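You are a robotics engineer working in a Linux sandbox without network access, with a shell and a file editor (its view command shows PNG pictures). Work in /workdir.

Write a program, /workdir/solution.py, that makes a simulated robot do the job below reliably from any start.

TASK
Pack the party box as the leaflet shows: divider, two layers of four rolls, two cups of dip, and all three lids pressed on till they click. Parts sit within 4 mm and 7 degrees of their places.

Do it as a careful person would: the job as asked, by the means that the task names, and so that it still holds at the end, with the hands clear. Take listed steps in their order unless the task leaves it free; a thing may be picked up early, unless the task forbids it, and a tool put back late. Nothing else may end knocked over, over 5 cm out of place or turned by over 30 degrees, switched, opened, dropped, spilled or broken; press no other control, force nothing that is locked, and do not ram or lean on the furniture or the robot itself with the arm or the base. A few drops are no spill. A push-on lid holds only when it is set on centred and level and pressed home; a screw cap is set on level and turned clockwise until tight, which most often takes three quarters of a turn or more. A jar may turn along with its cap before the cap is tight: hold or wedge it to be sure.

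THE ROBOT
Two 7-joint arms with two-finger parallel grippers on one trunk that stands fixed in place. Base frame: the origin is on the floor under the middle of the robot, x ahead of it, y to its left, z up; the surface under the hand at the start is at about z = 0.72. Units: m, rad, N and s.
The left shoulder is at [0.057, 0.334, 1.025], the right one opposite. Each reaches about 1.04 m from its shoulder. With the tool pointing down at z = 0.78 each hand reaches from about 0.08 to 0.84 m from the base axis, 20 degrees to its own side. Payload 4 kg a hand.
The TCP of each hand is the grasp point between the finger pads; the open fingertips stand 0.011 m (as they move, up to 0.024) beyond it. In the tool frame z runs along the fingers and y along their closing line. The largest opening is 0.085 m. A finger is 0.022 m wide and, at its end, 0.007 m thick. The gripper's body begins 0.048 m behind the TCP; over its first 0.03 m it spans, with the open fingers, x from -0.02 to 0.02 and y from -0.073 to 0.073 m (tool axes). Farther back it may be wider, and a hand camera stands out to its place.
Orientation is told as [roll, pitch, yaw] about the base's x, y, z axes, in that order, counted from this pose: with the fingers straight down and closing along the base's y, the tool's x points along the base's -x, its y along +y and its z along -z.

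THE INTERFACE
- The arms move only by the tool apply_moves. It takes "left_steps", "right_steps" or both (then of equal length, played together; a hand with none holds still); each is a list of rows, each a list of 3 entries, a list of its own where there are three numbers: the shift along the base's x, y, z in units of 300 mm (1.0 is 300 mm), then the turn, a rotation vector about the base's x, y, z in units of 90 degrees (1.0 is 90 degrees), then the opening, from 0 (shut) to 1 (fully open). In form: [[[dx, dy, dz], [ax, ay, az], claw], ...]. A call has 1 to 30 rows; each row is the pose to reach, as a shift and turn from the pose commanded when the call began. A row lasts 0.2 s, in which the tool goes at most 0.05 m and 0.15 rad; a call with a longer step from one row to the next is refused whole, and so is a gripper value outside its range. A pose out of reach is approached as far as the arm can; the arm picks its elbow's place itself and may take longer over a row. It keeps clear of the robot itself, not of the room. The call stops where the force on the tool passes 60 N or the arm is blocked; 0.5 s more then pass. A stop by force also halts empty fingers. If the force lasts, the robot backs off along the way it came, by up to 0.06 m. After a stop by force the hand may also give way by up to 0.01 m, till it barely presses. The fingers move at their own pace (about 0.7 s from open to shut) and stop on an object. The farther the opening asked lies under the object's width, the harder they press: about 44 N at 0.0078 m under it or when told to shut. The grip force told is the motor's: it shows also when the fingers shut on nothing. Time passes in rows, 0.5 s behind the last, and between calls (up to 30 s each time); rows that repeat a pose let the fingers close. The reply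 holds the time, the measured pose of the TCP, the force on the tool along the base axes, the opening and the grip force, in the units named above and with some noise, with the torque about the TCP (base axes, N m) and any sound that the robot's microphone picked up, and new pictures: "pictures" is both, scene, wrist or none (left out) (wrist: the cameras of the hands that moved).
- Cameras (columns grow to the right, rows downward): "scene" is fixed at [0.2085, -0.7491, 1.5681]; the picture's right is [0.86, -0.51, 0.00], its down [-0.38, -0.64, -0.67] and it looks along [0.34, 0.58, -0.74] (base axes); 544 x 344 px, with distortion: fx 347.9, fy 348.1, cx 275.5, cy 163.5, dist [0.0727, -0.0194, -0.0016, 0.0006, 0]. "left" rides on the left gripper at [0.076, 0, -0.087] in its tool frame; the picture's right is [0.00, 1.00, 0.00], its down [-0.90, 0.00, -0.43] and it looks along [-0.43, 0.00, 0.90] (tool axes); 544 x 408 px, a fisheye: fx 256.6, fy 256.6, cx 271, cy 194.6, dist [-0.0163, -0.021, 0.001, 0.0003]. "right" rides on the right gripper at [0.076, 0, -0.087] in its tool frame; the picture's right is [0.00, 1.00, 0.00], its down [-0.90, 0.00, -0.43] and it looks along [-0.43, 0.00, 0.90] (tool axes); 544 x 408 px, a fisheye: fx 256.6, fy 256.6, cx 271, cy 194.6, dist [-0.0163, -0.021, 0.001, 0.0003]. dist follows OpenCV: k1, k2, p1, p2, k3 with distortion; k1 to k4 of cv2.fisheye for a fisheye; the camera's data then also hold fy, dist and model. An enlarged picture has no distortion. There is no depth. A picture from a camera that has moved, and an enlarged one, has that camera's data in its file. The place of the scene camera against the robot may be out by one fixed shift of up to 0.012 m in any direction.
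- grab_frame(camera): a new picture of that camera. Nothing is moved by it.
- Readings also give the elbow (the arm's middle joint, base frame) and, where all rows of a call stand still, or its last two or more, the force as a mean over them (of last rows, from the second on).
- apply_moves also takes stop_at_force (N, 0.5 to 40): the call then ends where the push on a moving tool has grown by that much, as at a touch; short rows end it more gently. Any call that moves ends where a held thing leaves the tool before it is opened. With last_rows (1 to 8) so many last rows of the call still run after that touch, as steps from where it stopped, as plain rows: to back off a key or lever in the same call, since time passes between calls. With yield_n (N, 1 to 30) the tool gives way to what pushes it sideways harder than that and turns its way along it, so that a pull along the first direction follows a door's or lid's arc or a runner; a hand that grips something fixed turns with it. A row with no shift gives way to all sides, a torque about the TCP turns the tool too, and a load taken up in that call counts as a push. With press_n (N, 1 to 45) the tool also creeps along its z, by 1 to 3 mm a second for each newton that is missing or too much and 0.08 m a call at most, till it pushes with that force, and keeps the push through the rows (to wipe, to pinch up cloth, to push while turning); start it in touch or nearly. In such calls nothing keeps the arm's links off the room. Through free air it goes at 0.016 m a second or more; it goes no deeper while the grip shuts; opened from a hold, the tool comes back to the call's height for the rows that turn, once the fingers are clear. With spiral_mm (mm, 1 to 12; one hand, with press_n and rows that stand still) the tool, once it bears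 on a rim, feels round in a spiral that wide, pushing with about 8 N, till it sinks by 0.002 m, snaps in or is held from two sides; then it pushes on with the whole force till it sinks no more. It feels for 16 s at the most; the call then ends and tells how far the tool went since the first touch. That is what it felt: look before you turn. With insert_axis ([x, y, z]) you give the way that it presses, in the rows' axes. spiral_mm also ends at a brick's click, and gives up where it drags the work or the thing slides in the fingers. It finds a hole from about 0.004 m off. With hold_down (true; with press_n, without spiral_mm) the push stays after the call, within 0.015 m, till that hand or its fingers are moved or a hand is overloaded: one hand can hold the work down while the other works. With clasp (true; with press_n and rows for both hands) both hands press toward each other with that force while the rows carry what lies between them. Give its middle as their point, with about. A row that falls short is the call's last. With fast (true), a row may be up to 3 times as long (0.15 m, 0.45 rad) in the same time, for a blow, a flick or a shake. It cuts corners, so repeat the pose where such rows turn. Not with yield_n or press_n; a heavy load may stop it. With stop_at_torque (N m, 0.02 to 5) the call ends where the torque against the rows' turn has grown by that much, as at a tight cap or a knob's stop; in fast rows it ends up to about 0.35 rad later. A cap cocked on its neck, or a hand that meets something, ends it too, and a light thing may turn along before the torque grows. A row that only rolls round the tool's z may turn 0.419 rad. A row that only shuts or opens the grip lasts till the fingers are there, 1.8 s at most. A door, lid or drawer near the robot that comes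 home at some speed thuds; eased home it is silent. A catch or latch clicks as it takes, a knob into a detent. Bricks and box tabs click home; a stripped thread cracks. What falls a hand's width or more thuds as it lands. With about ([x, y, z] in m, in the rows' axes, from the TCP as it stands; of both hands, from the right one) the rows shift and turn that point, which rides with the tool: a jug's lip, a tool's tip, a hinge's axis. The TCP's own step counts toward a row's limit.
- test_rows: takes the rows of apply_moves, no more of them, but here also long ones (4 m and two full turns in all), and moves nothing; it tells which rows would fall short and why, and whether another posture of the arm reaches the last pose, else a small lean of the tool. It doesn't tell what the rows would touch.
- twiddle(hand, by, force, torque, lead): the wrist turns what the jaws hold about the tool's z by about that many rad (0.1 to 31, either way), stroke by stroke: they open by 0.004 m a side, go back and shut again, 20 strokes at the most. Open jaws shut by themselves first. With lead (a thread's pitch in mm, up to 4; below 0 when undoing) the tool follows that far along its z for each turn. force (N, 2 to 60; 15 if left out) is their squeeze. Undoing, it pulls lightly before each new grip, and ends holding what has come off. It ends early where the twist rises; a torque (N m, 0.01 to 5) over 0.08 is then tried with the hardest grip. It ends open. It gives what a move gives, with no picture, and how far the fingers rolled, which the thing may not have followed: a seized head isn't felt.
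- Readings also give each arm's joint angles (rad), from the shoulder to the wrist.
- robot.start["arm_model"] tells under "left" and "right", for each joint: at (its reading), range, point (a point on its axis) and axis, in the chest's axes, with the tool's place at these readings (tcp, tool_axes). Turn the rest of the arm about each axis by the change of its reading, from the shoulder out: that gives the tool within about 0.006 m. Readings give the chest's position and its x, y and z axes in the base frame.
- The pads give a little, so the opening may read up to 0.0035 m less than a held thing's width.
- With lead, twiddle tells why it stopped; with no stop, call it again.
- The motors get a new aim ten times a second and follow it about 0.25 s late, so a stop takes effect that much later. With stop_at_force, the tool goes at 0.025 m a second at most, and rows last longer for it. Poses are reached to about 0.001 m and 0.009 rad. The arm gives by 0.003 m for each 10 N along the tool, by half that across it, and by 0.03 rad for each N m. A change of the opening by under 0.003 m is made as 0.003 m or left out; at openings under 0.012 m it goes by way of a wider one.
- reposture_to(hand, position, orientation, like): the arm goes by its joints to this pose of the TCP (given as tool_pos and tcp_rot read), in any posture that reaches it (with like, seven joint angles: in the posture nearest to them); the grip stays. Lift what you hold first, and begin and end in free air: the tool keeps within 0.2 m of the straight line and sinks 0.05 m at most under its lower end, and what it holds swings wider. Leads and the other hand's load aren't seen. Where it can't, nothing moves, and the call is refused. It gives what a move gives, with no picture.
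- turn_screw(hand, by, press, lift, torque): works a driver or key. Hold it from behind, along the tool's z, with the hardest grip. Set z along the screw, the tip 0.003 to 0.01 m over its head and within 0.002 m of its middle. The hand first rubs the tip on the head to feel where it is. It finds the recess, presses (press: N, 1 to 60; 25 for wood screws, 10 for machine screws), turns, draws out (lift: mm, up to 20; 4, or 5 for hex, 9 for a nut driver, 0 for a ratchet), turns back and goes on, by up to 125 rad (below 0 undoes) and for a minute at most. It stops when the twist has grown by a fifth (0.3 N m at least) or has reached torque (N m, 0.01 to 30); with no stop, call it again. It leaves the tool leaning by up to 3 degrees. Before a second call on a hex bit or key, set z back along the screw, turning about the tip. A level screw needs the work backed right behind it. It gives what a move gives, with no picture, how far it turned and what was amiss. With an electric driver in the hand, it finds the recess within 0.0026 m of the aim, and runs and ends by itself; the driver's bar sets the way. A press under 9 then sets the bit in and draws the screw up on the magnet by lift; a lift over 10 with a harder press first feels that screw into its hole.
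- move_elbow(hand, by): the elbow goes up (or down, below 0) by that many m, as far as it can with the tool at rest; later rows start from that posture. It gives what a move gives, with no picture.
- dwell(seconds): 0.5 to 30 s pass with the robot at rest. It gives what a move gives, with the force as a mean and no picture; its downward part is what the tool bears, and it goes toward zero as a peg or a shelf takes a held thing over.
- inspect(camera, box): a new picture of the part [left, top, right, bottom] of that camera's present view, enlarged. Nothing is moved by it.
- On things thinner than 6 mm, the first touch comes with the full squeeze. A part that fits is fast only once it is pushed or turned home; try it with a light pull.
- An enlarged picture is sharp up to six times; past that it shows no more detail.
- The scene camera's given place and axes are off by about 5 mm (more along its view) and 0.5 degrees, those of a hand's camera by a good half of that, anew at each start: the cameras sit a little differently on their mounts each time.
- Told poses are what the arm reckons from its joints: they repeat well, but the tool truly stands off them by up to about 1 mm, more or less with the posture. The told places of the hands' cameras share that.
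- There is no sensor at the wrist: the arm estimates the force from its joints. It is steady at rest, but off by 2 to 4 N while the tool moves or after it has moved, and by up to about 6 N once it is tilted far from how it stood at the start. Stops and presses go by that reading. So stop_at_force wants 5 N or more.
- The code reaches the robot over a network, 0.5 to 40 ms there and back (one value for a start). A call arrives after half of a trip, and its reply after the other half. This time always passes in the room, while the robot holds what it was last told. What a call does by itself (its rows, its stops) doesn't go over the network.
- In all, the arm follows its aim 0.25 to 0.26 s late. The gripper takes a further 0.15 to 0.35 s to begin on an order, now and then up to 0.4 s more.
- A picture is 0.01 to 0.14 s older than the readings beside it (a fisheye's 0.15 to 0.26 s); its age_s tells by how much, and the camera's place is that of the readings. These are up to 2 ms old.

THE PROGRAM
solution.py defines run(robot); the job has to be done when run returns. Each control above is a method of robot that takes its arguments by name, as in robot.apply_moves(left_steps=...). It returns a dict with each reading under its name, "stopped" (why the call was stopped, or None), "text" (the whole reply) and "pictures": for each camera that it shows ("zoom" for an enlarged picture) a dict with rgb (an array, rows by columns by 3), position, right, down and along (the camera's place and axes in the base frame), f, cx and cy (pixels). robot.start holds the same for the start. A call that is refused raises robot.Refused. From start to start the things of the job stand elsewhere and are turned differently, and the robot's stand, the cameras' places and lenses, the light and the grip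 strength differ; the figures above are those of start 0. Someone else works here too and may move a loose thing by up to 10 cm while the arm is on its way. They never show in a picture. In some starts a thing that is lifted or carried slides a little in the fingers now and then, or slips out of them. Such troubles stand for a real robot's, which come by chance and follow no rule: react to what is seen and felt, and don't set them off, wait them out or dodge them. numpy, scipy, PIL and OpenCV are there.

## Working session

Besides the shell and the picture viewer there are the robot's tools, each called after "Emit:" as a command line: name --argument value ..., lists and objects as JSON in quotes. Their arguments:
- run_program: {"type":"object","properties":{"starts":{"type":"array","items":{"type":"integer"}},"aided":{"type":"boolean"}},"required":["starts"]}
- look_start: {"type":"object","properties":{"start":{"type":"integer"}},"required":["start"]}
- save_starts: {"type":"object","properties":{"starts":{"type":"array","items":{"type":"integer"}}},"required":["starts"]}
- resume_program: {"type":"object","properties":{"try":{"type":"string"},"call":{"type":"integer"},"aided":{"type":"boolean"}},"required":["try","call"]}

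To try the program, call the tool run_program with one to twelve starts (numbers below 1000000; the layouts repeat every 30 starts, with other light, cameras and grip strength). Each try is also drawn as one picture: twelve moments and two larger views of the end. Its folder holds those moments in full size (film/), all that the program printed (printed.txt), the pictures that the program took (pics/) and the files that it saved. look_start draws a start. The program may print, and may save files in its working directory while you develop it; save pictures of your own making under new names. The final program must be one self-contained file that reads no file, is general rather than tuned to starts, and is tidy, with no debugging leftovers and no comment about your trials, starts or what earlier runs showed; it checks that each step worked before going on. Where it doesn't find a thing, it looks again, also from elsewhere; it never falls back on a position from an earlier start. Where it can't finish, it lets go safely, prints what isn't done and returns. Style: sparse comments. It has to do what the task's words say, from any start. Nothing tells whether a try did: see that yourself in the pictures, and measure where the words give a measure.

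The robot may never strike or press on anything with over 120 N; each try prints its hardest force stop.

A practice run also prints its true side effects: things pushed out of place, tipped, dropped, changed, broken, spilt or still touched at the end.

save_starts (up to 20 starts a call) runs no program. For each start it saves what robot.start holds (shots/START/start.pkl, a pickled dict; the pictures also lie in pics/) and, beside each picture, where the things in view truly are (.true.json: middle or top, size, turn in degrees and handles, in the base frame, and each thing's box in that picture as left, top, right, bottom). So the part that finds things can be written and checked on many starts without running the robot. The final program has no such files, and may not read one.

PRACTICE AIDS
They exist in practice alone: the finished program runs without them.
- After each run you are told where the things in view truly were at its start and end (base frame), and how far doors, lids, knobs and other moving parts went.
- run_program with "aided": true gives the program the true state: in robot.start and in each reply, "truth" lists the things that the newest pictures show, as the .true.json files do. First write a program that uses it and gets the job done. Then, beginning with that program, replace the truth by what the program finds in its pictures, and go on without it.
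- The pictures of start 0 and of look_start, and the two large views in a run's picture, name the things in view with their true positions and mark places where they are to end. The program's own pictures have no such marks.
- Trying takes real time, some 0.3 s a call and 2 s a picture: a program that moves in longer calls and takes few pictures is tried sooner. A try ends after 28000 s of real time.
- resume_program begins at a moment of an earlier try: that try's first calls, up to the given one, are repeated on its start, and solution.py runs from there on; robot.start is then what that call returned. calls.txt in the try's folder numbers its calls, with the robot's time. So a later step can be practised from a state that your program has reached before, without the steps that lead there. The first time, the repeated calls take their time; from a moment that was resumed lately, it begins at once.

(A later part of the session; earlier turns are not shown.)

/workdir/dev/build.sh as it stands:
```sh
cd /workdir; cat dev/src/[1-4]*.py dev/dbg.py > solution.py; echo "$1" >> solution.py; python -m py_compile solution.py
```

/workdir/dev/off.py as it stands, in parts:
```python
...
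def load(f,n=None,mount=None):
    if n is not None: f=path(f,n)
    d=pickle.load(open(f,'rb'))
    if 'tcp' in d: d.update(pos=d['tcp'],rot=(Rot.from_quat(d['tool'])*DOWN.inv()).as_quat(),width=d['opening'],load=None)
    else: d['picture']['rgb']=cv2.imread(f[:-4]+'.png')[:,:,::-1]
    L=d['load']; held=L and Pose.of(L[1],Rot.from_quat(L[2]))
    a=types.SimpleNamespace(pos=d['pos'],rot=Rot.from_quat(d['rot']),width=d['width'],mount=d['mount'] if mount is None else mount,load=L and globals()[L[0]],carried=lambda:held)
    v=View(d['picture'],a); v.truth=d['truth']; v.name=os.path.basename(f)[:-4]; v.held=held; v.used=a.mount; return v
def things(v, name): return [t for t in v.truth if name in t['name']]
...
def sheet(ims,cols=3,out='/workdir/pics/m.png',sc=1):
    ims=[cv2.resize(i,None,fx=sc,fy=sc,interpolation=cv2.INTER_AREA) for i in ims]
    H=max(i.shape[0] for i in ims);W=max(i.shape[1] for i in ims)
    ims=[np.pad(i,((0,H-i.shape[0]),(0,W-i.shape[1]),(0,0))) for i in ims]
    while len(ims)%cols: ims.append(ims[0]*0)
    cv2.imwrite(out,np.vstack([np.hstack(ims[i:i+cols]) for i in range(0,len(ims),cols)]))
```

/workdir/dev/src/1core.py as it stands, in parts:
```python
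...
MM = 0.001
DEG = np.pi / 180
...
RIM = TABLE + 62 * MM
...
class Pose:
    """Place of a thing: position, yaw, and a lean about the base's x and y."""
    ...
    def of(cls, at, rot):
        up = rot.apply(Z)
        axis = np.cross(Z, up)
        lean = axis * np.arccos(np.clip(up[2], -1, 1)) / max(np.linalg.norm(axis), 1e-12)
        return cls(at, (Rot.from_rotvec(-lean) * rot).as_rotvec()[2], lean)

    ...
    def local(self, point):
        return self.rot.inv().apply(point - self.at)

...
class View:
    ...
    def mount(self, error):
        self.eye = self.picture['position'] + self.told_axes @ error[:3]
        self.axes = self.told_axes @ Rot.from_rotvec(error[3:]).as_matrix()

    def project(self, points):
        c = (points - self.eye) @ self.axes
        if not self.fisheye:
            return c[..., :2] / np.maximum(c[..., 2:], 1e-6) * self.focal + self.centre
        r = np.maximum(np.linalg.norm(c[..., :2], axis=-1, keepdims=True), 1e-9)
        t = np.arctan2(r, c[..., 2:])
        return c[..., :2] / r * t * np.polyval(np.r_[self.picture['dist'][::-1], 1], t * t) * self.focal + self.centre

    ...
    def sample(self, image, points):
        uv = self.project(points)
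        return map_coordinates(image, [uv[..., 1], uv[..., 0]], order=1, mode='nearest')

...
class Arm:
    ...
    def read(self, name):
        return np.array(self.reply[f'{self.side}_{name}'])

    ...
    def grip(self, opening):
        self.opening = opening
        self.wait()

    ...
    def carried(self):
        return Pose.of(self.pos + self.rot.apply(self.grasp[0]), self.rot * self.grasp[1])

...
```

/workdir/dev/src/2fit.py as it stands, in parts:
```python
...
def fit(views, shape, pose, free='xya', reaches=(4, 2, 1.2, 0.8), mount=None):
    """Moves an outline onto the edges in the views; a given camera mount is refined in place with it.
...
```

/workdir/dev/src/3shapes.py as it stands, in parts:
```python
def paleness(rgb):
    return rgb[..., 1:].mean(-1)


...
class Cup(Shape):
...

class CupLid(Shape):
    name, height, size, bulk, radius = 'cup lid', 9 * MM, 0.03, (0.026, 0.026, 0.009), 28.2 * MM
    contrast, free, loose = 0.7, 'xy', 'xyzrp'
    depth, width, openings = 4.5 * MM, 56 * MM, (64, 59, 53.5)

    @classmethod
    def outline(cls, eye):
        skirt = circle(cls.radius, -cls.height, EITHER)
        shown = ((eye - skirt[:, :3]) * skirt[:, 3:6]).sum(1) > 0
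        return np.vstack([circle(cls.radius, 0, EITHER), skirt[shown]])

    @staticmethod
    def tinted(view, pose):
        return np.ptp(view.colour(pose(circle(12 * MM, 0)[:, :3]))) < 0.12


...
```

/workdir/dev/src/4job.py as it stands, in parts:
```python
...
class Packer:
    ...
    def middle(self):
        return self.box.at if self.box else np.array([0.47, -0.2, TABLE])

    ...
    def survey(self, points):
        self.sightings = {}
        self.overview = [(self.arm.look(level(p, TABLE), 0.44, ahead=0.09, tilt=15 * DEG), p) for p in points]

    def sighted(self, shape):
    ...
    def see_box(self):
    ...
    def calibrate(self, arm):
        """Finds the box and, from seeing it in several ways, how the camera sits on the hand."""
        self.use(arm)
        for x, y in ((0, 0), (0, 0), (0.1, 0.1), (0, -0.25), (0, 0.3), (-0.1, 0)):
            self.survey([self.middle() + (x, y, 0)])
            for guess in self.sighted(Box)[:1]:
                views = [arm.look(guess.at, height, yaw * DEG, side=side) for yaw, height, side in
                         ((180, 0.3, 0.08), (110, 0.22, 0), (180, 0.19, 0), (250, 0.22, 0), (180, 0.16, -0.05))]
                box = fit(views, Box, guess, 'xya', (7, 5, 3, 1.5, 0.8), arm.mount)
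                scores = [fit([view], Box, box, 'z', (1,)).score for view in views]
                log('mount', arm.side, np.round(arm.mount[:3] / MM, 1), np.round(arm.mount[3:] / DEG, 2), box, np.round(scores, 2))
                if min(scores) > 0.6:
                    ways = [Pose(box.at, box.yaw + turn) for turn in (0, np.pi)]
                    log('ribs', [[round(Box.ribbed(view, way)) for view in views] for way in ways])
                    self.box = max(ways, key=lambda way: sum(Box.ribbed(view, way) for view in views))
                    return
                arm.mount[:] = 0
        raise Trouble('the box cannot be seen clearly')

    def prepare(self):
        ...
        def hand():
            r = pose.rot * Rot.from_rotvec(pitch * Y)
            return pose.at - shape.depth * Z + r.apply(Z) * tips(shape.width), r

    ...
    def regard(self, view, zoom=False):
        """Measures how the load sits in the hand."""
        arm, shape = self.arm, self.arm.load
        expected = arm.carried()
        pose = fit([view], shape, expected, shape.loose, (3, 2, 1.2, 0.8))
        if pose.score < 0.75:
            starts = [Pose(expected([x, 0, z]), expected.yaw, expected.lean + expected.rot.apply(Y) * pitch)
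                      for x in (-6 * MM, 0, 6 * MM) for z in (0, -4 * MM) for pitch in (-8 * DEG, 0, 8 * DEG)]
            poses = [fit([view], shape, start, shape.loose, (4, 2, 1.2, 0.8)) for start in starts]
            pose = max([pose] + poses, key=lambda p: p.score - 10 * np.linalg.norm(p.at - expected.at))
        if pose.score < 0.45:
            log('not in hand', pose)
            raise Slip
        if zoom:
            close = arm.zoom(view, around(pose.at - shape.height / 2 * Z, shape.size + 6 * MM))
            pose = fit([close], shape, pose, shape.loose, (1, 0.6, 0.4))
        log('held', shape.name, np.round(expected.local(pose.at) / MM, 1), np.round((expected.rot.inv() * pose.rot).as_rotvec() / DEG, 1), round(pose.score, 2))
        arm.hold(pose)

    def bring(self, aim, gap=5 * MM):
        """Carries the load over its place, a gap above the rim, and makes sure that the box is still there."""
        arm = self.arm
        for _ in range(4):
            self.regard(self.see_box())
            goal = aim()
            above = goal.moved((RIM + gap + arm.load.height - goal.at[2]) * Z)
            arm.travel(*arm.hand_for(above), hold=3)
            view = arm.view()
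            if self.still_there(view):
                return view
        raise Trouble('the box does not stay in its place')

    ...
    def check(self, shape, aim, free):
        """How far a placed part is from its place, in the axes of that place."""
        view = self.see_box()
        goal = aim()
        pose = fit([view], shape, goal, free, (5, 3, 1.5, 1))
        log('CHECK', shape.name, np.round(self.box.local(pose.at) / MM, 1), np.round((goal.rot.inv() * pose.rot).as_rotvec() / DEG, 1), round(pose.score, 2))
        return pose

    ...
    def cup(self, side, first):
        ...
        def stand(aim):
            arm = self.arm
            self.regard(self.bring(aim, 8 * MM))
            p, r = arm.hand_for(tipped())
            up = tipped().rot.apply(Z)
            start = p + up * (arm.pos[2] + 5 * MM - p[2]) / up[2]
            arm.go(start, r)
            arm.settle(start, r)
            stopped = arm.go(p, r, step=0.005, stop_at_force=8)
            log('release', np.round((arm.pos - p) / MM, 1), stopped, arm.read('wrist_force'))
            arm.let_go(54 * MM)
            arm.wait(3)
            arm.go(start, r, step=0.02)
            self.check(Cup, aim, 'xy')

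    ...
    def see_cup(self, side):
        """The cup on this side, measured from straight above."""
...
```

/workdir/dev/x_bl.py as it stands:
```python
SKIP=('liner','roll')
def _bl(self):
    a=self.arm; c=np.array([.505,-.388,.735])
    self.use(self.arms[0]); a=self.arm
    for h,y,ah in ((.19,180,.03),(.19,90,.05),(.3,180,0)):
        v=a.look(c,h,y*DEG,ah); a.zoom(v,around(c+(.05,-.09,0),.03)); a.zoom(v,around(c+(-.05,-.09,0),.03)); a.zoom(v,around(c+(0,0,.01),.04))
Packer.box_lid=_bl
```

View /workdir/pics/m.png

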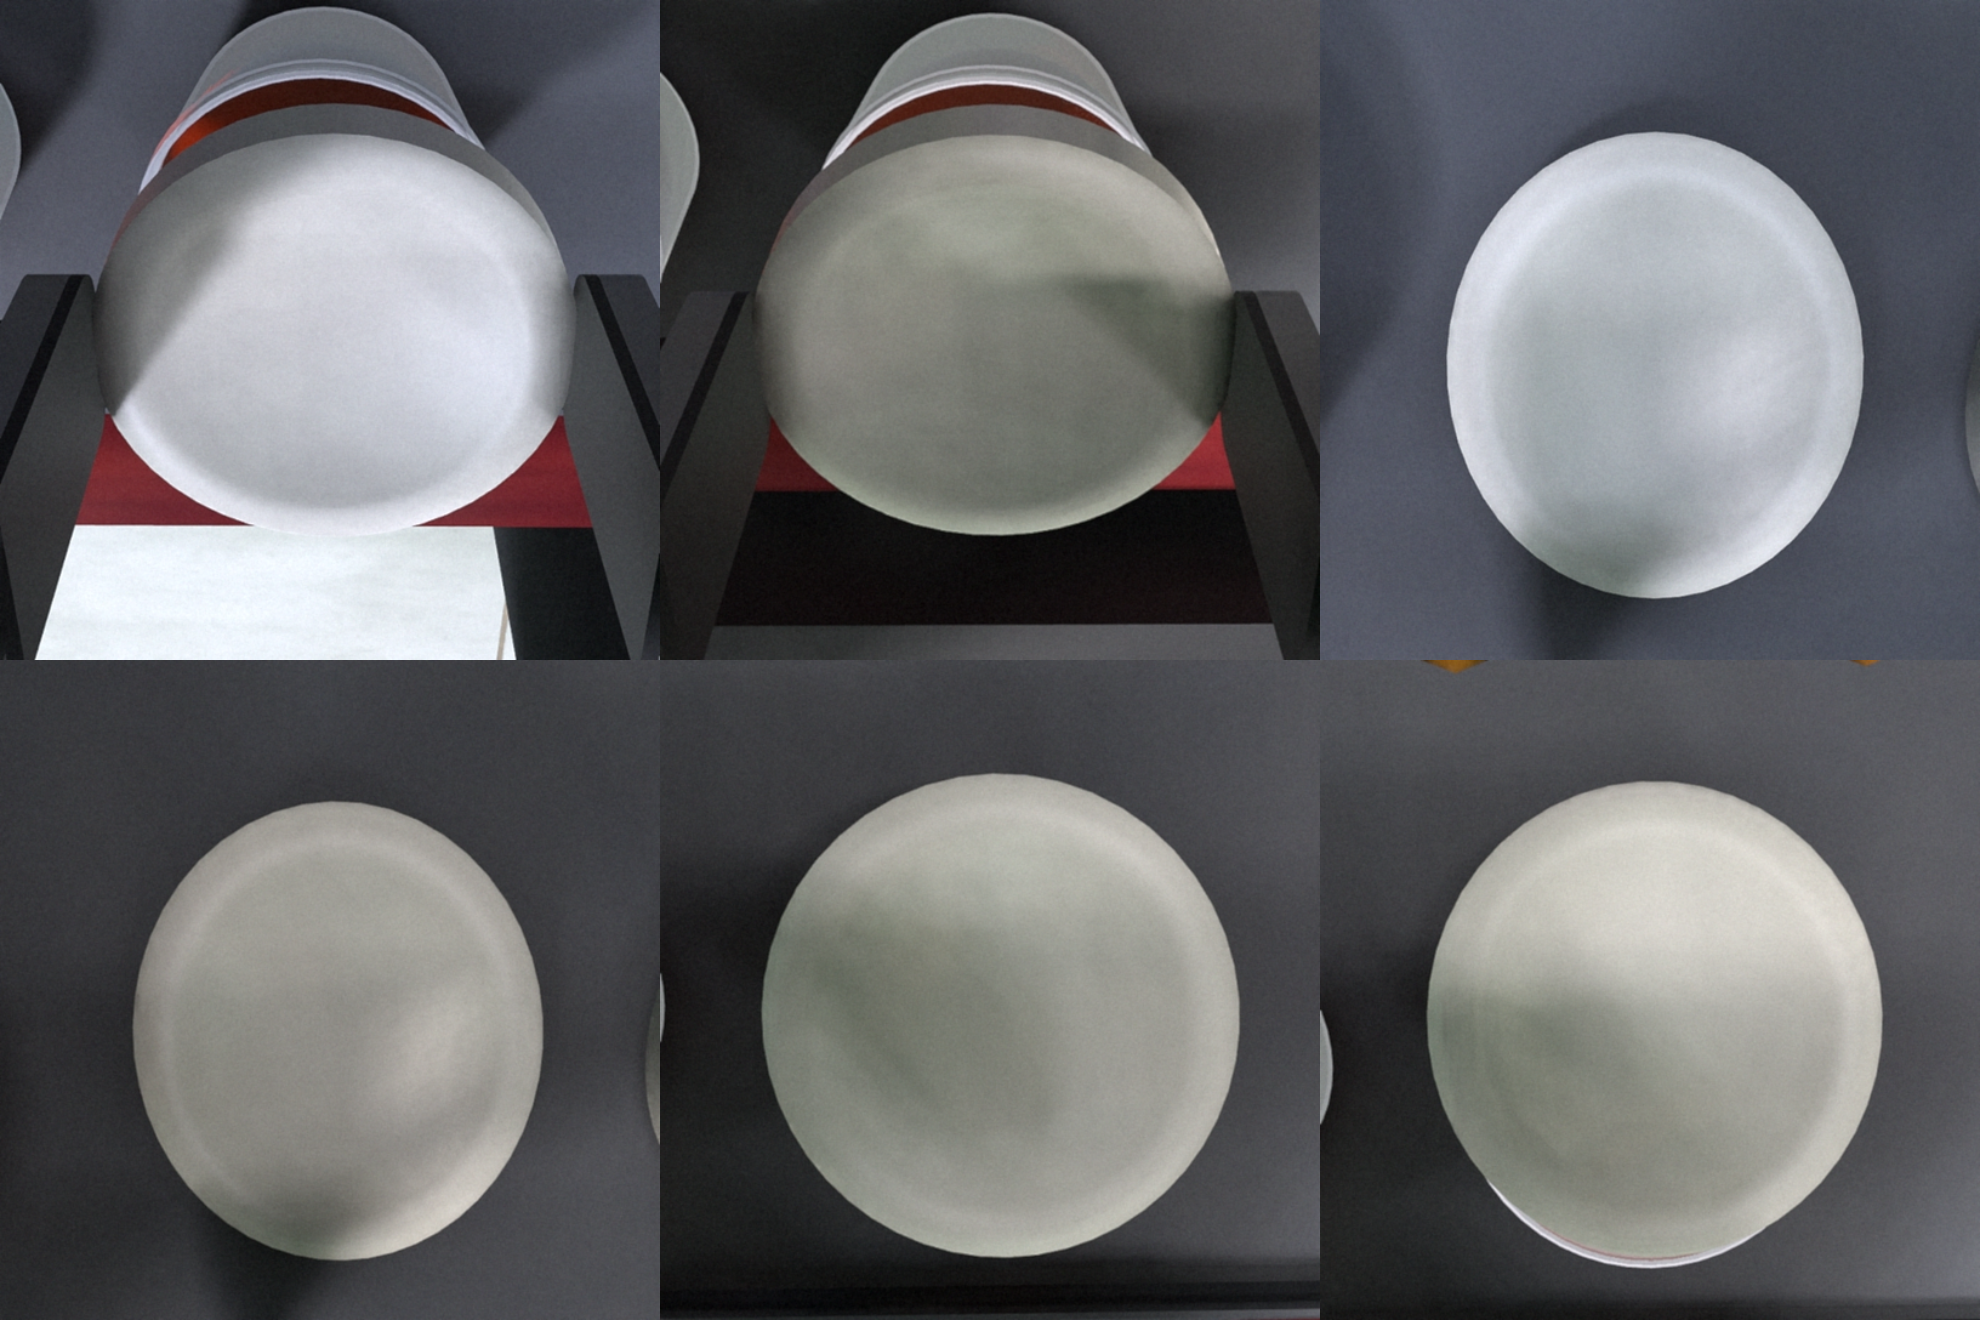

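```bash
cd /workdir; python - <<'E'
f='dev/src/3shapes.py'; s=open(f).read()
s=s.replace('''class CupLid(Shape):''','''class HeldCup(Cup):
    """A cup gives a little in the grip."""

    @classmethod
    def outline(cls, eye):
        edges = Cup.outline(eye)
        edges[:, 1] *= 0.98
        return edges


class CupLid(Shape):''')
open(f,'w').write(s)
f='dev/src/4job.py'; s=open(f).read()
s=s.replace('''        arm, shape = self.arm, self.arm.load
        expected = arm.carried()
        pose = fit([view], shape, expected, shape.loose, (3, 2, 1.2, 0.8))
''','''        arm, expected = self.arm, self.arm.carried()
        shape = HeldCup if arm.load is Cup else arm.load
        pose = max((fit([view], shape, expected, shape.loose, reaches) for reaches in ((1, 0.6), (3, 2, 1.2, 0.8))),
                   key=lambda p: p.score)
''')
s=s.replace('''            self.regard(self.see_box())
            cup = self.see_cup(side)''','''            self.regard(self.see_box(), zoom=True)
            cup = self.see_cup(side)''')
s=s.replace("self.regard(self.bring(aim, 8 * MM))","self.regard(self.bring(aim, 8 * MM), zoom=True)")
s=s.replace('''        for x, y in ((0, 0), (0, 0), (0.1, 0.1), (0, -0.25), (0, 0.3), (-0.1, 0)):
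            self.survey([self.middle() + (x, y, 0)])
            for guess in self.sighted(Box)[:1]:
''','''        self.sightings = {Box: [self.box] if self.box else []}
        for x, y in ((0, 0), (0.1, 0.1), (0, 0), (0, -0.25), (0, 0.3), (-0.1, 0), (0, 0)):
            for guess in self.sighted(Box)[:1]:
''')
s=s.replace('''                arm.mount[:] = 0
''','''                arm.mount[:] = 0
            self.survey([self.middle() + (x, y, 0)])
''')
s=s.replace("            self.check(Cup, aim, 'xy')","            self.see_box(); self.see_cup(side)")
open(f,'w').write(s)
E
bash dev/build.sh "$(cat dev/x_bl.py)"
```

```text
(no output)
```

Emit:
run_program --starts '[0]' --aided true

```text
start 0: the program ran to its end; ended at 271 s after 242 calls; force stops 0; side effects: pb divider is still touched; picture: runs/024_start0/film.png
truly, at the start (base frame, m): party box middle [0.577, -0.145, 0.751], turned -84.0 degrees; divider middle [0.505, -0.537, 0.751], turned -90.0 degrees; fluted liner middle [0.668, -0.345, 0.737], turned -90.0 degrees; fried party roll middle [0.667, 0.275, 0.734], turned 0.0 degrees; fried party roll middle [0.667, 0.22, 0.734], turned 0.0 degrees; fried party roll middle [0.667, 0.165, 0.734], turned 0.0 degrees; fried party roll middle [0.667, 0.11, 0.734], turned 0.0 degrees; fluted liner middle [0.668, -0.495, 0.737], turned -90.0 degrees; fried party roll middle [0.56, 0.275, 0.734], turned 0.0 degrees; fried party roll middle [0.56, 0.22, 0.734], turned 0.0 degrees; fried party roll middle [0.56, 0.165, 0.734], turned 0.0 degrees; fried party roll middle [0.56, 0.11, 0.734], turned 0.0 degrees; dip cup middle [0.468, 0.269, 0.742], turned -90.0 degrees; dip cup middle [0.468, 0.196, 0.742], turned -90.0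 degrees; cup lid middle [0.468, 0.123, 0.728], turned -90.0 degrees; cup lid middle [0.468, 0.05, 0.728], turned -90.0 degrees
truly, at the end (base frame, m): party box middle [0.578, -0.145, 0.751], turned -84.0 degrees; divider middle [0.508, -0.499, 1.247], turned -90.0 degrees; fluted liner middle [0.668, -0.345, 0.737], turned -90.0 degrees; fried party roll middle [0.667, 0.275, 0.734], turned 0.0 degrees; fried party roll middle [0.667, 0.22, 0.734], turned 0.0 degrees; fried party roll middle [0.667, 0.165, 0.734], turned 0.0 degrees; fried party roll middle [0.667, 0.11, 0.734], turned 0.0 degrees; fluted liner middle [0.668, -0.495, 0.737], turned -90.0 degrees; fried party roll middle [0.56, 0.275, 0.734], turned 0.0 degrees; fried party roll middle [0.56, 0.22, 0.734], turned 0.0 degrees; fried party roll middle [0.56, 0.165, 0.734], turned 0.0 degrees; fried party roll middle [0.56, 0.11, 0.734], turned 0.0 degrees; dip cup middle [0.468, 0.269, 0.742], turned -90.0 degrees; dip cup middle [0.468, 0.196, 0.742], turned -90.0 degrees; cup lid middle [0.468, 0.123, 0.728], turned -90.0 degrees; cup lid middle [0.468, 0.05, 0.728], turned -90.0 degrees
Stopped: the divider does not go in. Not done: divider, liner 1, roll 1 of layer 1, roll 2 of layer 1, roll 3 of layer 1, roll 4 of layer 1, liner 2, roll 1 of layer 2, roll 2 of layer 2, roll 3 of layer 2, roll 4 of layer 2, cup 1, cup 2, cup lid 1, cup lid 2, box lid
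```

```bash
cd /workdir; cut -c1-200 runs/024_start0/log.txt
```

```text
000 == finding the box 0.0
001 sighted box 1 [[577.7 -144.3 782.0 a96.3 s1.00]]
006 mount right [1.3 0.4 2.3] [ 0.05  0.02 -0.01] [577.4 -146.3 782.0 a96.3 s0.97] [1.   1.   1.   1.   0.99]
006 ribs [[90, 90, 90, 90, 90], [-17, -11, -18, -7, -9]]
011 mount left [ 2.   3.8 -3. ] [-0.17 -0.08 -0.08] [578.3 -142.9 782.0 a96.5 s0.99] [1.   1.   0.99 0.98 1.  ]
011 ribs [[90, 90, 90, 90, 90], [-5, -4, -3, -5, 0]]
011 == divider 38.6
011 sighted divider 0 []
013 sighted divider 4 [[504.0 -538.4 778.0 a-0.0 s1.00], [580.5 268.7 778.0 a178.8 s0.69], [686.2 445.1 778.0 a84.8 s0.67], [581.6 115.5 778.0 a0.5 s0.62]]
014 search divider 0.19 [554.9 115.3 778.0 a0.5 s0.17] []
015 search divider 0.34 [587.8 111.5 778.0 a-0.6 s0.41] [[639.5 213.2 778.0 a-0.5 s0.60]]
016 search divider 0.19 [638.3 211.1 778.0 a0.1 s0.39] []
017 search divider 0.34 [639.2 212.9 778.0 a-2.1 s0.40] [[638.8 266.6 778.0 a-0.4 s0.64]]
018 search divider 0.19 [636.6 267.4 778.0 a-0.8 s0.37] []
020 near divider [504.3 -538.2 778.0 a179.8 s1.00] [-0.1 -0.2  0. ] pitch 0
020 grip 0.0027 39.1
021 box [577.6 -146.3 782.0 a96.3 s1.00] 3.4312309629811377
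021 held divider [ 0.3 -0.1 -0. ] [ 0.1  0.  -0.4] 0.88
022   box [-0.12 -0.07] 0.0 1.0
023 held divider [-0.   0.5  0. ] [-0.2  0.   0.3] 0.9
023 lowered -1.8 [-0.1  2.   0.8] False
024   box [0.18 0.22] 0.01 0.99
025 held divider [ 0.  -0.2  0. ] [ 0.1  0.  -0.2] 0.82
025   across -0.06
025 lowered 43.6 [-2.   1.3  0.9] True
026   box [ 0.01 -0.24] 0.18 1.0
027 held divider [ 0.5  0.1 -0. ] [-0.1  0.   0. ] 0.85
027   across 0.36
027 lowered 6.5 [-0.6  1.9 -0.5] True
028   box [ 0.23 -0.33] -0.03 1.0
029 held divider [-1.   0.1  0. ] [ 0.2 -0.   0.1] 0.85
029   across -0.3
029 lowered 48.8 [0.1 0.9 2.4] True
030   box [0.07 1.53] -0.19 0.94
031 held divider [-0.2 -0.2  0. ] [-0.2  0.   0.1] 0.86
031   across -0.62
031 lowered 4.7 [-1.   1.   0.2] True
032 held divider [ 0.1 -0.2 -0. ] [ 0.3  0.  -0.3] 0.88
033   box [ 0.41 -0.04] 0.01 0.98
034 held divider [-0.1 -0.3  0. ] [-0.4 -0.  -0.3] 0.89
034 lowered -1.7 [-1.9  1.4 -0.3] False
035   box [-0.28  0.12] -0.03 0.97
036 held divider [ 0.2  0.7 -0. ] [ 0.1 -0.   0.5] 0.88
036   across 0.39
036 lowered 47.6 [-0.1  2.1 -0.7] True
037   box [0.03 0.24] -0.1 1.0
038 held divider [ 0.5  0.1 -0. ] [ 0.4 -0.   0.1] 0.85
038   across 0.12
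038 lowered 48.7 [-0.8  3.2  0.5] True
039   box [-0.39 -0.41] 0.22 0.98
040 held divider [ 0. -0. -0.] [-0. -0. -0.] 0.86
040   across 0.78
040 lowered 49.2 [-1.7  2.1  0.2] True
041   box [ 0.11 -0.06] -0.11 0.97
042 held divider [-0.3 -0.1 -0. ] [-0.1  0.  -0. ] 0.84
042   across -0.02
042 lowered 47.7 [-1.7  2.1  0. ] True
043 held divider [-0.  -0.2  0. ] [ 0.   0.  -0.1] 0.89
044   box [0.29 0.03] 0.05 0.99
045 held divider [ 0.3  0.3 -0. ] [-0.2  0.   0.1] 0.85
045 lowered -1.1 [-0.3  1.6  0.1] False
046   box [-0.24  0.19] 0.06 0.94
047 held divider [ 0.3 -0.1  0. ] [-0.  -0.   0.1] 0.84
047   across -0.2
047 lowered 4.9 [-1.7  1.4  1. ] True
048   box [ 0.49 -0.41] -0.13 0.96
049 held divider [-0.4 -0.1 -0. ] [0.2 0.  0. ] 0.84
049   across 0.09
049 lowered 47.3 [-0.2  1.8 -1.2] True
050   box [ 0.08 -0.39] -0.02 0.94
051 held divider [-0.1 -0.5  0. ] [-0.3 -0.  -0.5] 0.89
051   across 0.83
051 lowered 48.1 [-0.3  2.   0.1] True
052   box [ 0.06 -0.38] 0.14 0.95
053 held divider [0.3 0.8 0. ] [ 0.2 -0.   0.5] 0.85
053   across 0.97
053 lowered 4.7 [-1.4  1.5  1.1] True
```

```bash
cd /workdir; cat > /tmp/a.py <<'E'
exec(open('/workdir/dev/off.py').read())
for n in (21,22,24,26,28,30,32,33,35,37,39,41,43,46,48,50,52):
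    v=load(24,n); t=things(v,'divider')[0]; b=things(v,'party box')[0]
    p=fit([v],Divider,v.held,'xyzarp',(3,2,1.2,.8))
    print(n,'hand',v.hand,'est top %.1f'%(v.held.at[2]*1e3),'true',t['centre'],t['foot_top_z'],t['tilt'],'box',b['centre'][:2],b['yaw'],'| free',p)
E
python /tmp/a.py
```

```text
21 hand [531.80 -148.60 884.80 a-173.43 l-0.2,0.2 s0.00] est top 873.1 true [0.532, -0.148, 0.846] [0.819, 0.873] 0 box [0.577, -0.145] -84.0 | free [529.34 -149.42 867.03 a-173.55 l-0.5,0.1 s0.87]
22 hand [581.10 -180.40 852.80 a-173.89 l0.3,-0.5 s0.00] est top 841.1 true [0.581, -0.179, 0.814] [0.787, 0.841] 1 box [0.577, -0.145] -84.0 | free [580.31 -181.10 832.50 a-173.89 l0.1,-0.3 s0.90]
24 hand [581.50 -180.30 839.00 a-173.49 l0.0,-0.1 s0.00] est top 827.3 true [0.582, -0.179, 0.8] [0.773, 0.828] 0 box [0.577, -0.145] -84.0 | free [580.10 -180.98 819.92 a-173.66 l-0.1,-0.0 s0.87]
26 hand [582.00 -180.30 838.40 a-173.78 s0.00] est top 826.7 true [0.582, -0.179, 0.8] [0.772, 0.827] 0 box [0.578, -0.145] -83.0 | free [579.96 -181.22 819.84 a-173.82 l-0.1,0.1 s0.87]
28 hand [582.00 -180.20 838.30 a-173.49 l-0.0,0.1 s0.00] est top 826.6 true [0.582, -0.179, 0.793] [0.766, 0.82] 0 box [0.578, -0.144] -83.0 | free [580.33 -181.06 811.43 a-173.63 l-0.0,-0.1 s0.90]
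30 hand [580.50 -180.20 838.40 a-173.55 l0.1,0.4 s0.00] est top 826.7 true [0.581, -0.179, 0.795] [0.768, 0.822] 0 box [0.577, -0.144] -84.0 | free [579.38 -180.62 814.52 a-173.77 l0.3,0.4 s0.93]
32 hand [530.50 -151.60 885.30 a-173.43 l-0.0,0.2 s0.00] est top 873.6 true [0.53, -0.151, 0.842] [0.815, 0.869] 0 box [0.577, -0.145] -84.0 | free [527.77 -152.45 863.33 a-173.66 l-0.4,0.1 s0.88]
33 hand [580.50 -181.60 852.60 a-173.49 l0.2,-0.1 s0.00] est top 840.9 true [0.581, -0.18, 0.809] [0.782, 0.836] 0 box [0.577, -0.145] -84.0 | free [579.64 -182.04 829.45 a-173.60 l0.1,-0.1 s0.86]
35 hand [580.30 -181.30 838.50 a-173.09 l-0.2,0.1 s0.00] est top 826.8 true [0.58, -0.18, 0.795] [0.768, 0.822] 0 box [0.577, -0.145] -84.0 | free [579.22 -182.18 815.68 a-173.18 l-0.2,0.2 s0.86]
37 hand [580.70 -180.10 838.50 a-174.01 l-0.3,0.3 s0.00] est top 826.8 true [0.58, -0.18, 0.795] [0.767, 0.823] 1 box [0.577, -0.145] -84.0 | free [578.22 -181.27 816.37 a-173.96 l-0.6,0.3 s0.85]
39 hand [580.60 -180.70 838.60 a-174.01 l0.5,-0.1 s0.00] est top 826.9 true [0.581, -0.179, 0.795] [0.768, 0.823] 1 box [0.577, -0.145] -84.0 | free [579.42 -181.36 815.88 a-174.04 l-0.3,-0.1 s0.87]
41 hand [581.00 -180.30 838.90 a-173.89 l0.5,-0.1 s0.00] est top 827.2 true [0.581, -0.179, 0.795] [0.768, 0.823] 1 box [0.577, -0.145] -84.0 | free [579.61 -180.83 814.32 a-173.96 l0.2,-0.3 s0.89]
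43 hand [531.10 -152.40 884.30 a-173.89 l-0.2,-0.1 s0.00] est top 872.6 true [0.531, -0.152, 0.841] [0.814, 0.869] 0 box [0.577, -0.145] -84.0 | free [529.61 -153.34 861.89 a-173.97 l-0.4,-0.6 s0.87]
46 hand [581.80 -180.80 839.00 a-173.72 l0.1,-0.2 s0.00] est top 827.3 true [0.582, -0.18, 0.796] [0.768, 0.823] 0 box [0.577, -0.145] -84.0 | free [580.15 -181.42 816.06 a-173.83 l-0.1,-0.1 s0.92]
48 hand [581.40 -180.80 838.00 a-173.72 l0.1,-0.2 s0.00] est top 826.3 true [0.582, -0.18, 0.795] [0.767, 0.822] 0 box [0.578, -0.145] -84.0 | free [580.05 -181.42 814.79 a-173.71 l-0.3,-0.2 s0.87]
50 hand [581.00 -181.00 839.10 a-174.01 l0.1,-0.1 s0.00] est top 827.4 true [0.581, -0.18, 0.796] [0.768, 0.823] 1 box [0.578, -0.145] -84.0 | free [579.84 -181.49 815.07 a-174.07 l0.0,-0.2 s0.85]
52 hand [581.50 -180.40 839.40 a-173.49 l0.2,-0.5 s0.00] est top 827.7 true [0.582, -0.179, 0.796] [0.769, 0.823] 0 box [0.578, -0.145] -83.0 | free [580.03 -181.35 816.03 a-173.48 l-0.2,-0.4 s0.86]
```

```bash
cd /workdir; cat > /tmp/a.py <<'E'
exec(open('/workdir/dev/off.py').read())
tones=dict(lin=yellowness, norm=lambda c:200*(c[...,1]-c[...,2])/(c[...,1]+c[...,2]+20), blue=lambda c:-c[...,2], rgb=lambda c:200*(c[...,0]+c[...,1]-2*c[...,2])/(c.sum(-1)+30))
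for run,ns in ((24,(23,25,27,29,31,34,36,38,40,42,45,47,49,51,53)),(24,(21,22,24,26,28,30,32,33,35,37,39,41)),(23,(26,28,30))):
  vs=[load(run,n) for n in ns]
  for name,t in tones.items():
   for free in ('xyar','xya'):
    class S(Divider): tone=staticmethod(t)
    out=[]
    for v in vs:
        p=Pose.of(v.hand([0,0,-.0117-(0.005 if int(v.name[:3])>27 and run==24 else 0)]),v.hand.rot); p=fit([v],S,p,free,(2,1,.6,.4))
        r=(v.hand.rot.inv()*p.rot).as_rotvec()/DEG
        out.append([*(v.hand.local(p([s*.059,0,-.054]))[1]*1e3 for s in (-1,1)),v.hand.local(p.at)[0]*1e3,r[0],r[2],p.score])
    out=np.array(out); print(run,vs[0].name[3:5],name,free,'near,far,x,roll,yaw,score',out.mean(0).round(2),out.std(0).round(2))
E
python /tmp/a.py
```

```text
24 rz lin xyar near,far,x,roll,yaw,score [0.92 0.97 0.99 0.07 0.03 0.86] [0.18 0.33 0.65 0.12 0.09 0.02]
24 rz lin xya near,far,x,roll,yaw,score [ 0.87  0.85  1.    0.   -0.01  0.87] [0.12 0.26 0.66 0.   0.09 0.03]
24 rz norm xyar near,far,x,roll,yaw,score [ 0.92  0.73  1.66  0.06 -0.09  0.87] [0.15 0.15 1.3  0.11 0.05 0.02]
24 rz norm xya near,far,x,roll,yaw,score [ 0.87  0.64  1.63  0.   -0.11  0.87] [0.12 0.06 1.25 0.   0.05 0.02]
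24 rz blue xyar near,far,x,roll,yaw,score [ 1.04  0.64 -0.41  0.1  -0.2   0.86] [0.5  0.71 0.97 0.52 0.19 0.05]
24 rz blue xya near,far,x,roll,yaw,score [ 0.97  0.52 -0.38  0.   -0.22  0.85] [0.19 0.47 1.01 0.   0.29 0.07]
24 rz rgb xyar near,far,x,roll,yaw,score [ 0.91  0.69  1.38  0.05 -0.11  0.88] [0.15 0.14 1.03 0.11 0.05 0.02]
24 rz rgb xya near,far,x,roll,yaw,score [ 0.88  0.63  1.36  0.   -0.12  0.87] [0.13 0.07 1.01 0.   0.06 0.01]
24 r_ lin xyar near,far,x,roll,yaw,score [ 0.91  0.77  0.96  0.18 -0.07  0.88] [0.25 0.4  0.76 0.21 0.12 0.01]
24 r_ lin xya near,far,x,roll,yaw,score [ 0.79  0.47  0.96 -0.   -0.16  0.88] [0.11 0.26 0.74 0.   0.13 0.02]
24 r_ norm xyar near,far,x,roll,yaw,score [ 0.85  0.42  2.36  0.09 -0.21  0.89] [0.35 0.48 1.63 0.3  0.15 0.02]
24 r_ norm xya near,far,x,roll,yaw,score [ 0.75  0.41  2.65 -0.   -0.17  0.9 ] [0.11 0.31 1.67 0.   0.16 0.02]
24 r_ blue xyar near,far,x,roll,yaw,score [ 0.92 -1.02 -0.28 -0.06 -0.94  0.9 ] [0.38 1.43 1.17 0.4  0.66 0.05]
24 r_ blue xya near,far,x,roll,yaw,score [ 0.94 -0.87 -0.27 -0.   -0.88  0.9 ] [0.19 1.21 1.15 0.   0.63 0.04]
24 r_ rgb xyar near,far,x,roll,yaw,score [ 0.9   0.03  1.52  0.09 -0.42  0.93] [0.27 0.4  1.34 0.25 0.12 0.03]
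24 r_ rgb xya near,far,x,roll,yaw,score [ 0.81 -0.04  1.71 -0.   -0.41  0.92] [0.1  0.28 1.4  0.   0.14 0.03]
23 rz lin xyar near,far,x,roll,yaw,score [ 1.1   0.86 -0.99  0.07 -0.11  0.86] [0.16 0.3  0.12 0.07 0.07 0.01]
23 rz lin xya near,far,x,roll,yaw,score [ 1.05  0.75 -0.99  0.   -0.15  0.86] [0.12 0.2  0.12 0.   0.04 0.01]
23 rz norm xyar near,far,x,roll,yaw,score [ 1.16  0.62 -0.9   0.11 -0.26  0.86] [0.18 0.21 0.12 0.07 0.03 0.01]
23 rz norm xya near,far,x,roll,yaw,score [ 1.06  0.51 -0.9   0.   -0.27  0.86] [0.11 0.15 0.12 0.   0.03 0.01]
23 rz blue xyar near,far,x,roll,yaw,score [ 1.33  0.72 -1.7   0.23 -0.29  0.83] [0.47 0.56 0.43 0.46 0.1  0.03]
23 rz blue xya near,far,x,roll,yaw,score [ 1.12  1.24 -1.67  0.    0.06  0.85] [0.22 0.59 0.42 0.   0.39 0.03]
23 rz rgb xyar near,far,x,roll,yaw,score [ 1.11  0.54 -0.95  0.05 -0.28  0.87] [0.16 0.2  0.1  0.07 0.03 0.01]
23 rz rgb xya near,far,x,roll,yaw,score [ 1.07  0.49 -0.96  0.   -0.28  0.87] [0.12 0.13 0.1  0.   0.02 0.01]
```

```bash
cd /workdir; cat > /tmp/a.py <<'E'
exec(open('/workdir/dev/off.py').read())
class S(Divider): tone=staticmethod(lambda c:200*(c[...,1]-c[...,2])/(c[...,1]+c[...,2]+20))
ims=[]
for run,ns in ((24,(23,25,27,29,31,34,36,38,40,42,45,47,49,51,53)),(23,(26,28,30))):
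  for n in ns:
    w,v=load(run,n-1),load(run,n)
    b=fit([w],Box,Pose([.5776,-.1463,RIM],96.2*DEG),'xya',(3,2.5,1.2,.8)); b2=fit([v],Box,b,'xya',(1.2,.6))
    us=np.arange(-41,-29,.05); prof=np.mean([v.sample(paleness(v.rgb),b(np.c_[us*MM,np.full(len(us),y*MM),np.full(len(us),-14*MM)])) for y in (-56,-57,-58)],0)
    g=gaussian_filter1d(prof,3,order=1); l=us[np.argmax(g*(us<-37.5))]; r=us[np.argmin(g*(us>-32))]
    p=Pose.of(v.hand([0,0,-.0117-(0.005 if n>27 and run==24 else 0)]),v.hand.rot); p=fit([v],S,p,'xya',(2,1,.6,.4))
    print(run,n,'ribs outer %.2f %.2f mid %.2f'%(l,r,(l+r)/2),'zoom-wide',(b.local(b2.at)[:2]*1e3).round(2),round((b2.yaw-b.yaw)/DEG,2),'ends',[round(b.local(p([s*.059,0,-.054]))[0]*1e3,2) for s in (-1,1)])
    if n in (25,27,29,31,36,38,40,42,47,49,51,53) and run==24:
        c=v.project(b([-.035,-.057,-.014])).astype(int); ims.append(cv2.resize(v.picture['rgb'][c[1]-30:c[1]+30,c[0]-30:c[0]+30,::-1],None,fx=5,fy=5,interpolation=cv2.INTER_CUBIC))
sheet(ims,6)
E
python /tmp/a.py
```

```text
24 23 ribs outer -39.10 -31.05 mid -35.08 zoom-wide [-0.21  0.03] 0.07 ends [np.float64(-34.95), np.float64(-34.38)]
24 25 ribs outer -39.10 -31.10 mid -35.10 zoom-wide [-0.23 -0.02] 0.03 ends [np.float64(-34.9), np.float64(-35.1)]
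24 27 ribs outer -39.20 -31.20 mid -35.20 zoom-wide [-0.18 -0.  ] -0.01 ends [np.float64(-35.55), np.float64(-34.81)]
24 29 ribs outer -39.15 -31.05 mid -35.10 zoom-wide [-0.15  0.05] -0.01 ends [np.float64(-35.41), np.float64(-35.09)]
24 31 ribs outer -39.10 -31.15 mid -35.13 zoom-wide [-0.25 -0.01] -0.01 ends [np.float64(-34.69), np.float64(-34.94)]
24 34 ribs outer -39.20 -31.15 mid -35.18 zoom-wide [-0.2  -0.01] -0.03 ends [np.float64(-35.36), np.float64(-35.79)]
24 36 ribs outer -39.15 -31.10 mid -35.13 zoom-wide [-0.2  -0.04] -0.01 ends [np.float64(-34.99), np.float64(-36.24)]
24 38 ribs outer -39.10 -31.05 mid -35.08 zoom-wide [-0.13  0.01] 0.01 ends [np.float64(-34.84), np.float64(-34.27)]
24 40 ribs outer -39.25 -31.15 mid -35.20 zoom-wide [-0.12 -0.04] -0.07 ends [np.float64(-34.32), np.float64(-33.3)]
24 42 ribs outer -39.10 -31.10 mid -35.10 zoom-wide [-0.22 -0.07] 0.03 ends [np.float64(-33.74), np.float64(-33.35)]
24 45 ribs outer -39.25 -31.25 mid -35.25 zoom-wide [-0.25 -0.1 ] 0.01 ends [np.float64(-36.64), np.float64(-36.15)]
24 47 ribs outer -39.20 -31.15 mid -35.18 zoom-wide [-0.19 -0.06] -0.08 ends [np.float64(-34.46), np.float64(-34.21)]
24 49 ribs outer -39.20 -31.10 mid -35.15 zoom-wide [-0.31 -0.06] 0.01 ends [np.float64(-34.76), np.float64(-34.71)]
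24 51 ribs outer -39.15 -31.15 mid -35.15 zoom-wide [-0.25 -0.09] -0.04 ends [np.float64(-35.22), np.float64(-34.59)]
24 53 ribs outer -39.15 -31.15 mid -35.15 zoom-wide [-0.22 -0.06] 0.02 ends [np.float64(-34.71), np.float64(-34.61)]
23 26 ribs outer -39.25 -31.25 mid -35.25 zoom-wide [-0.3   0.03] -0.04 ends [np.float64(-35.94), np.float64(-35.59)]
23 28 ribs outer -39.20 -31.10 mid -35.15 zoom-wide [-0.24 -0.03] -0.04 ends [np.float64(-34.65), np.float64(-35.15)]
23 30 ribs outer -39.20 -31.10 mid -35.15 zoom-wide [-0.2  -0.03] -0.03 ends [np.float64(-34.61), np.float64(-33.98)]
```

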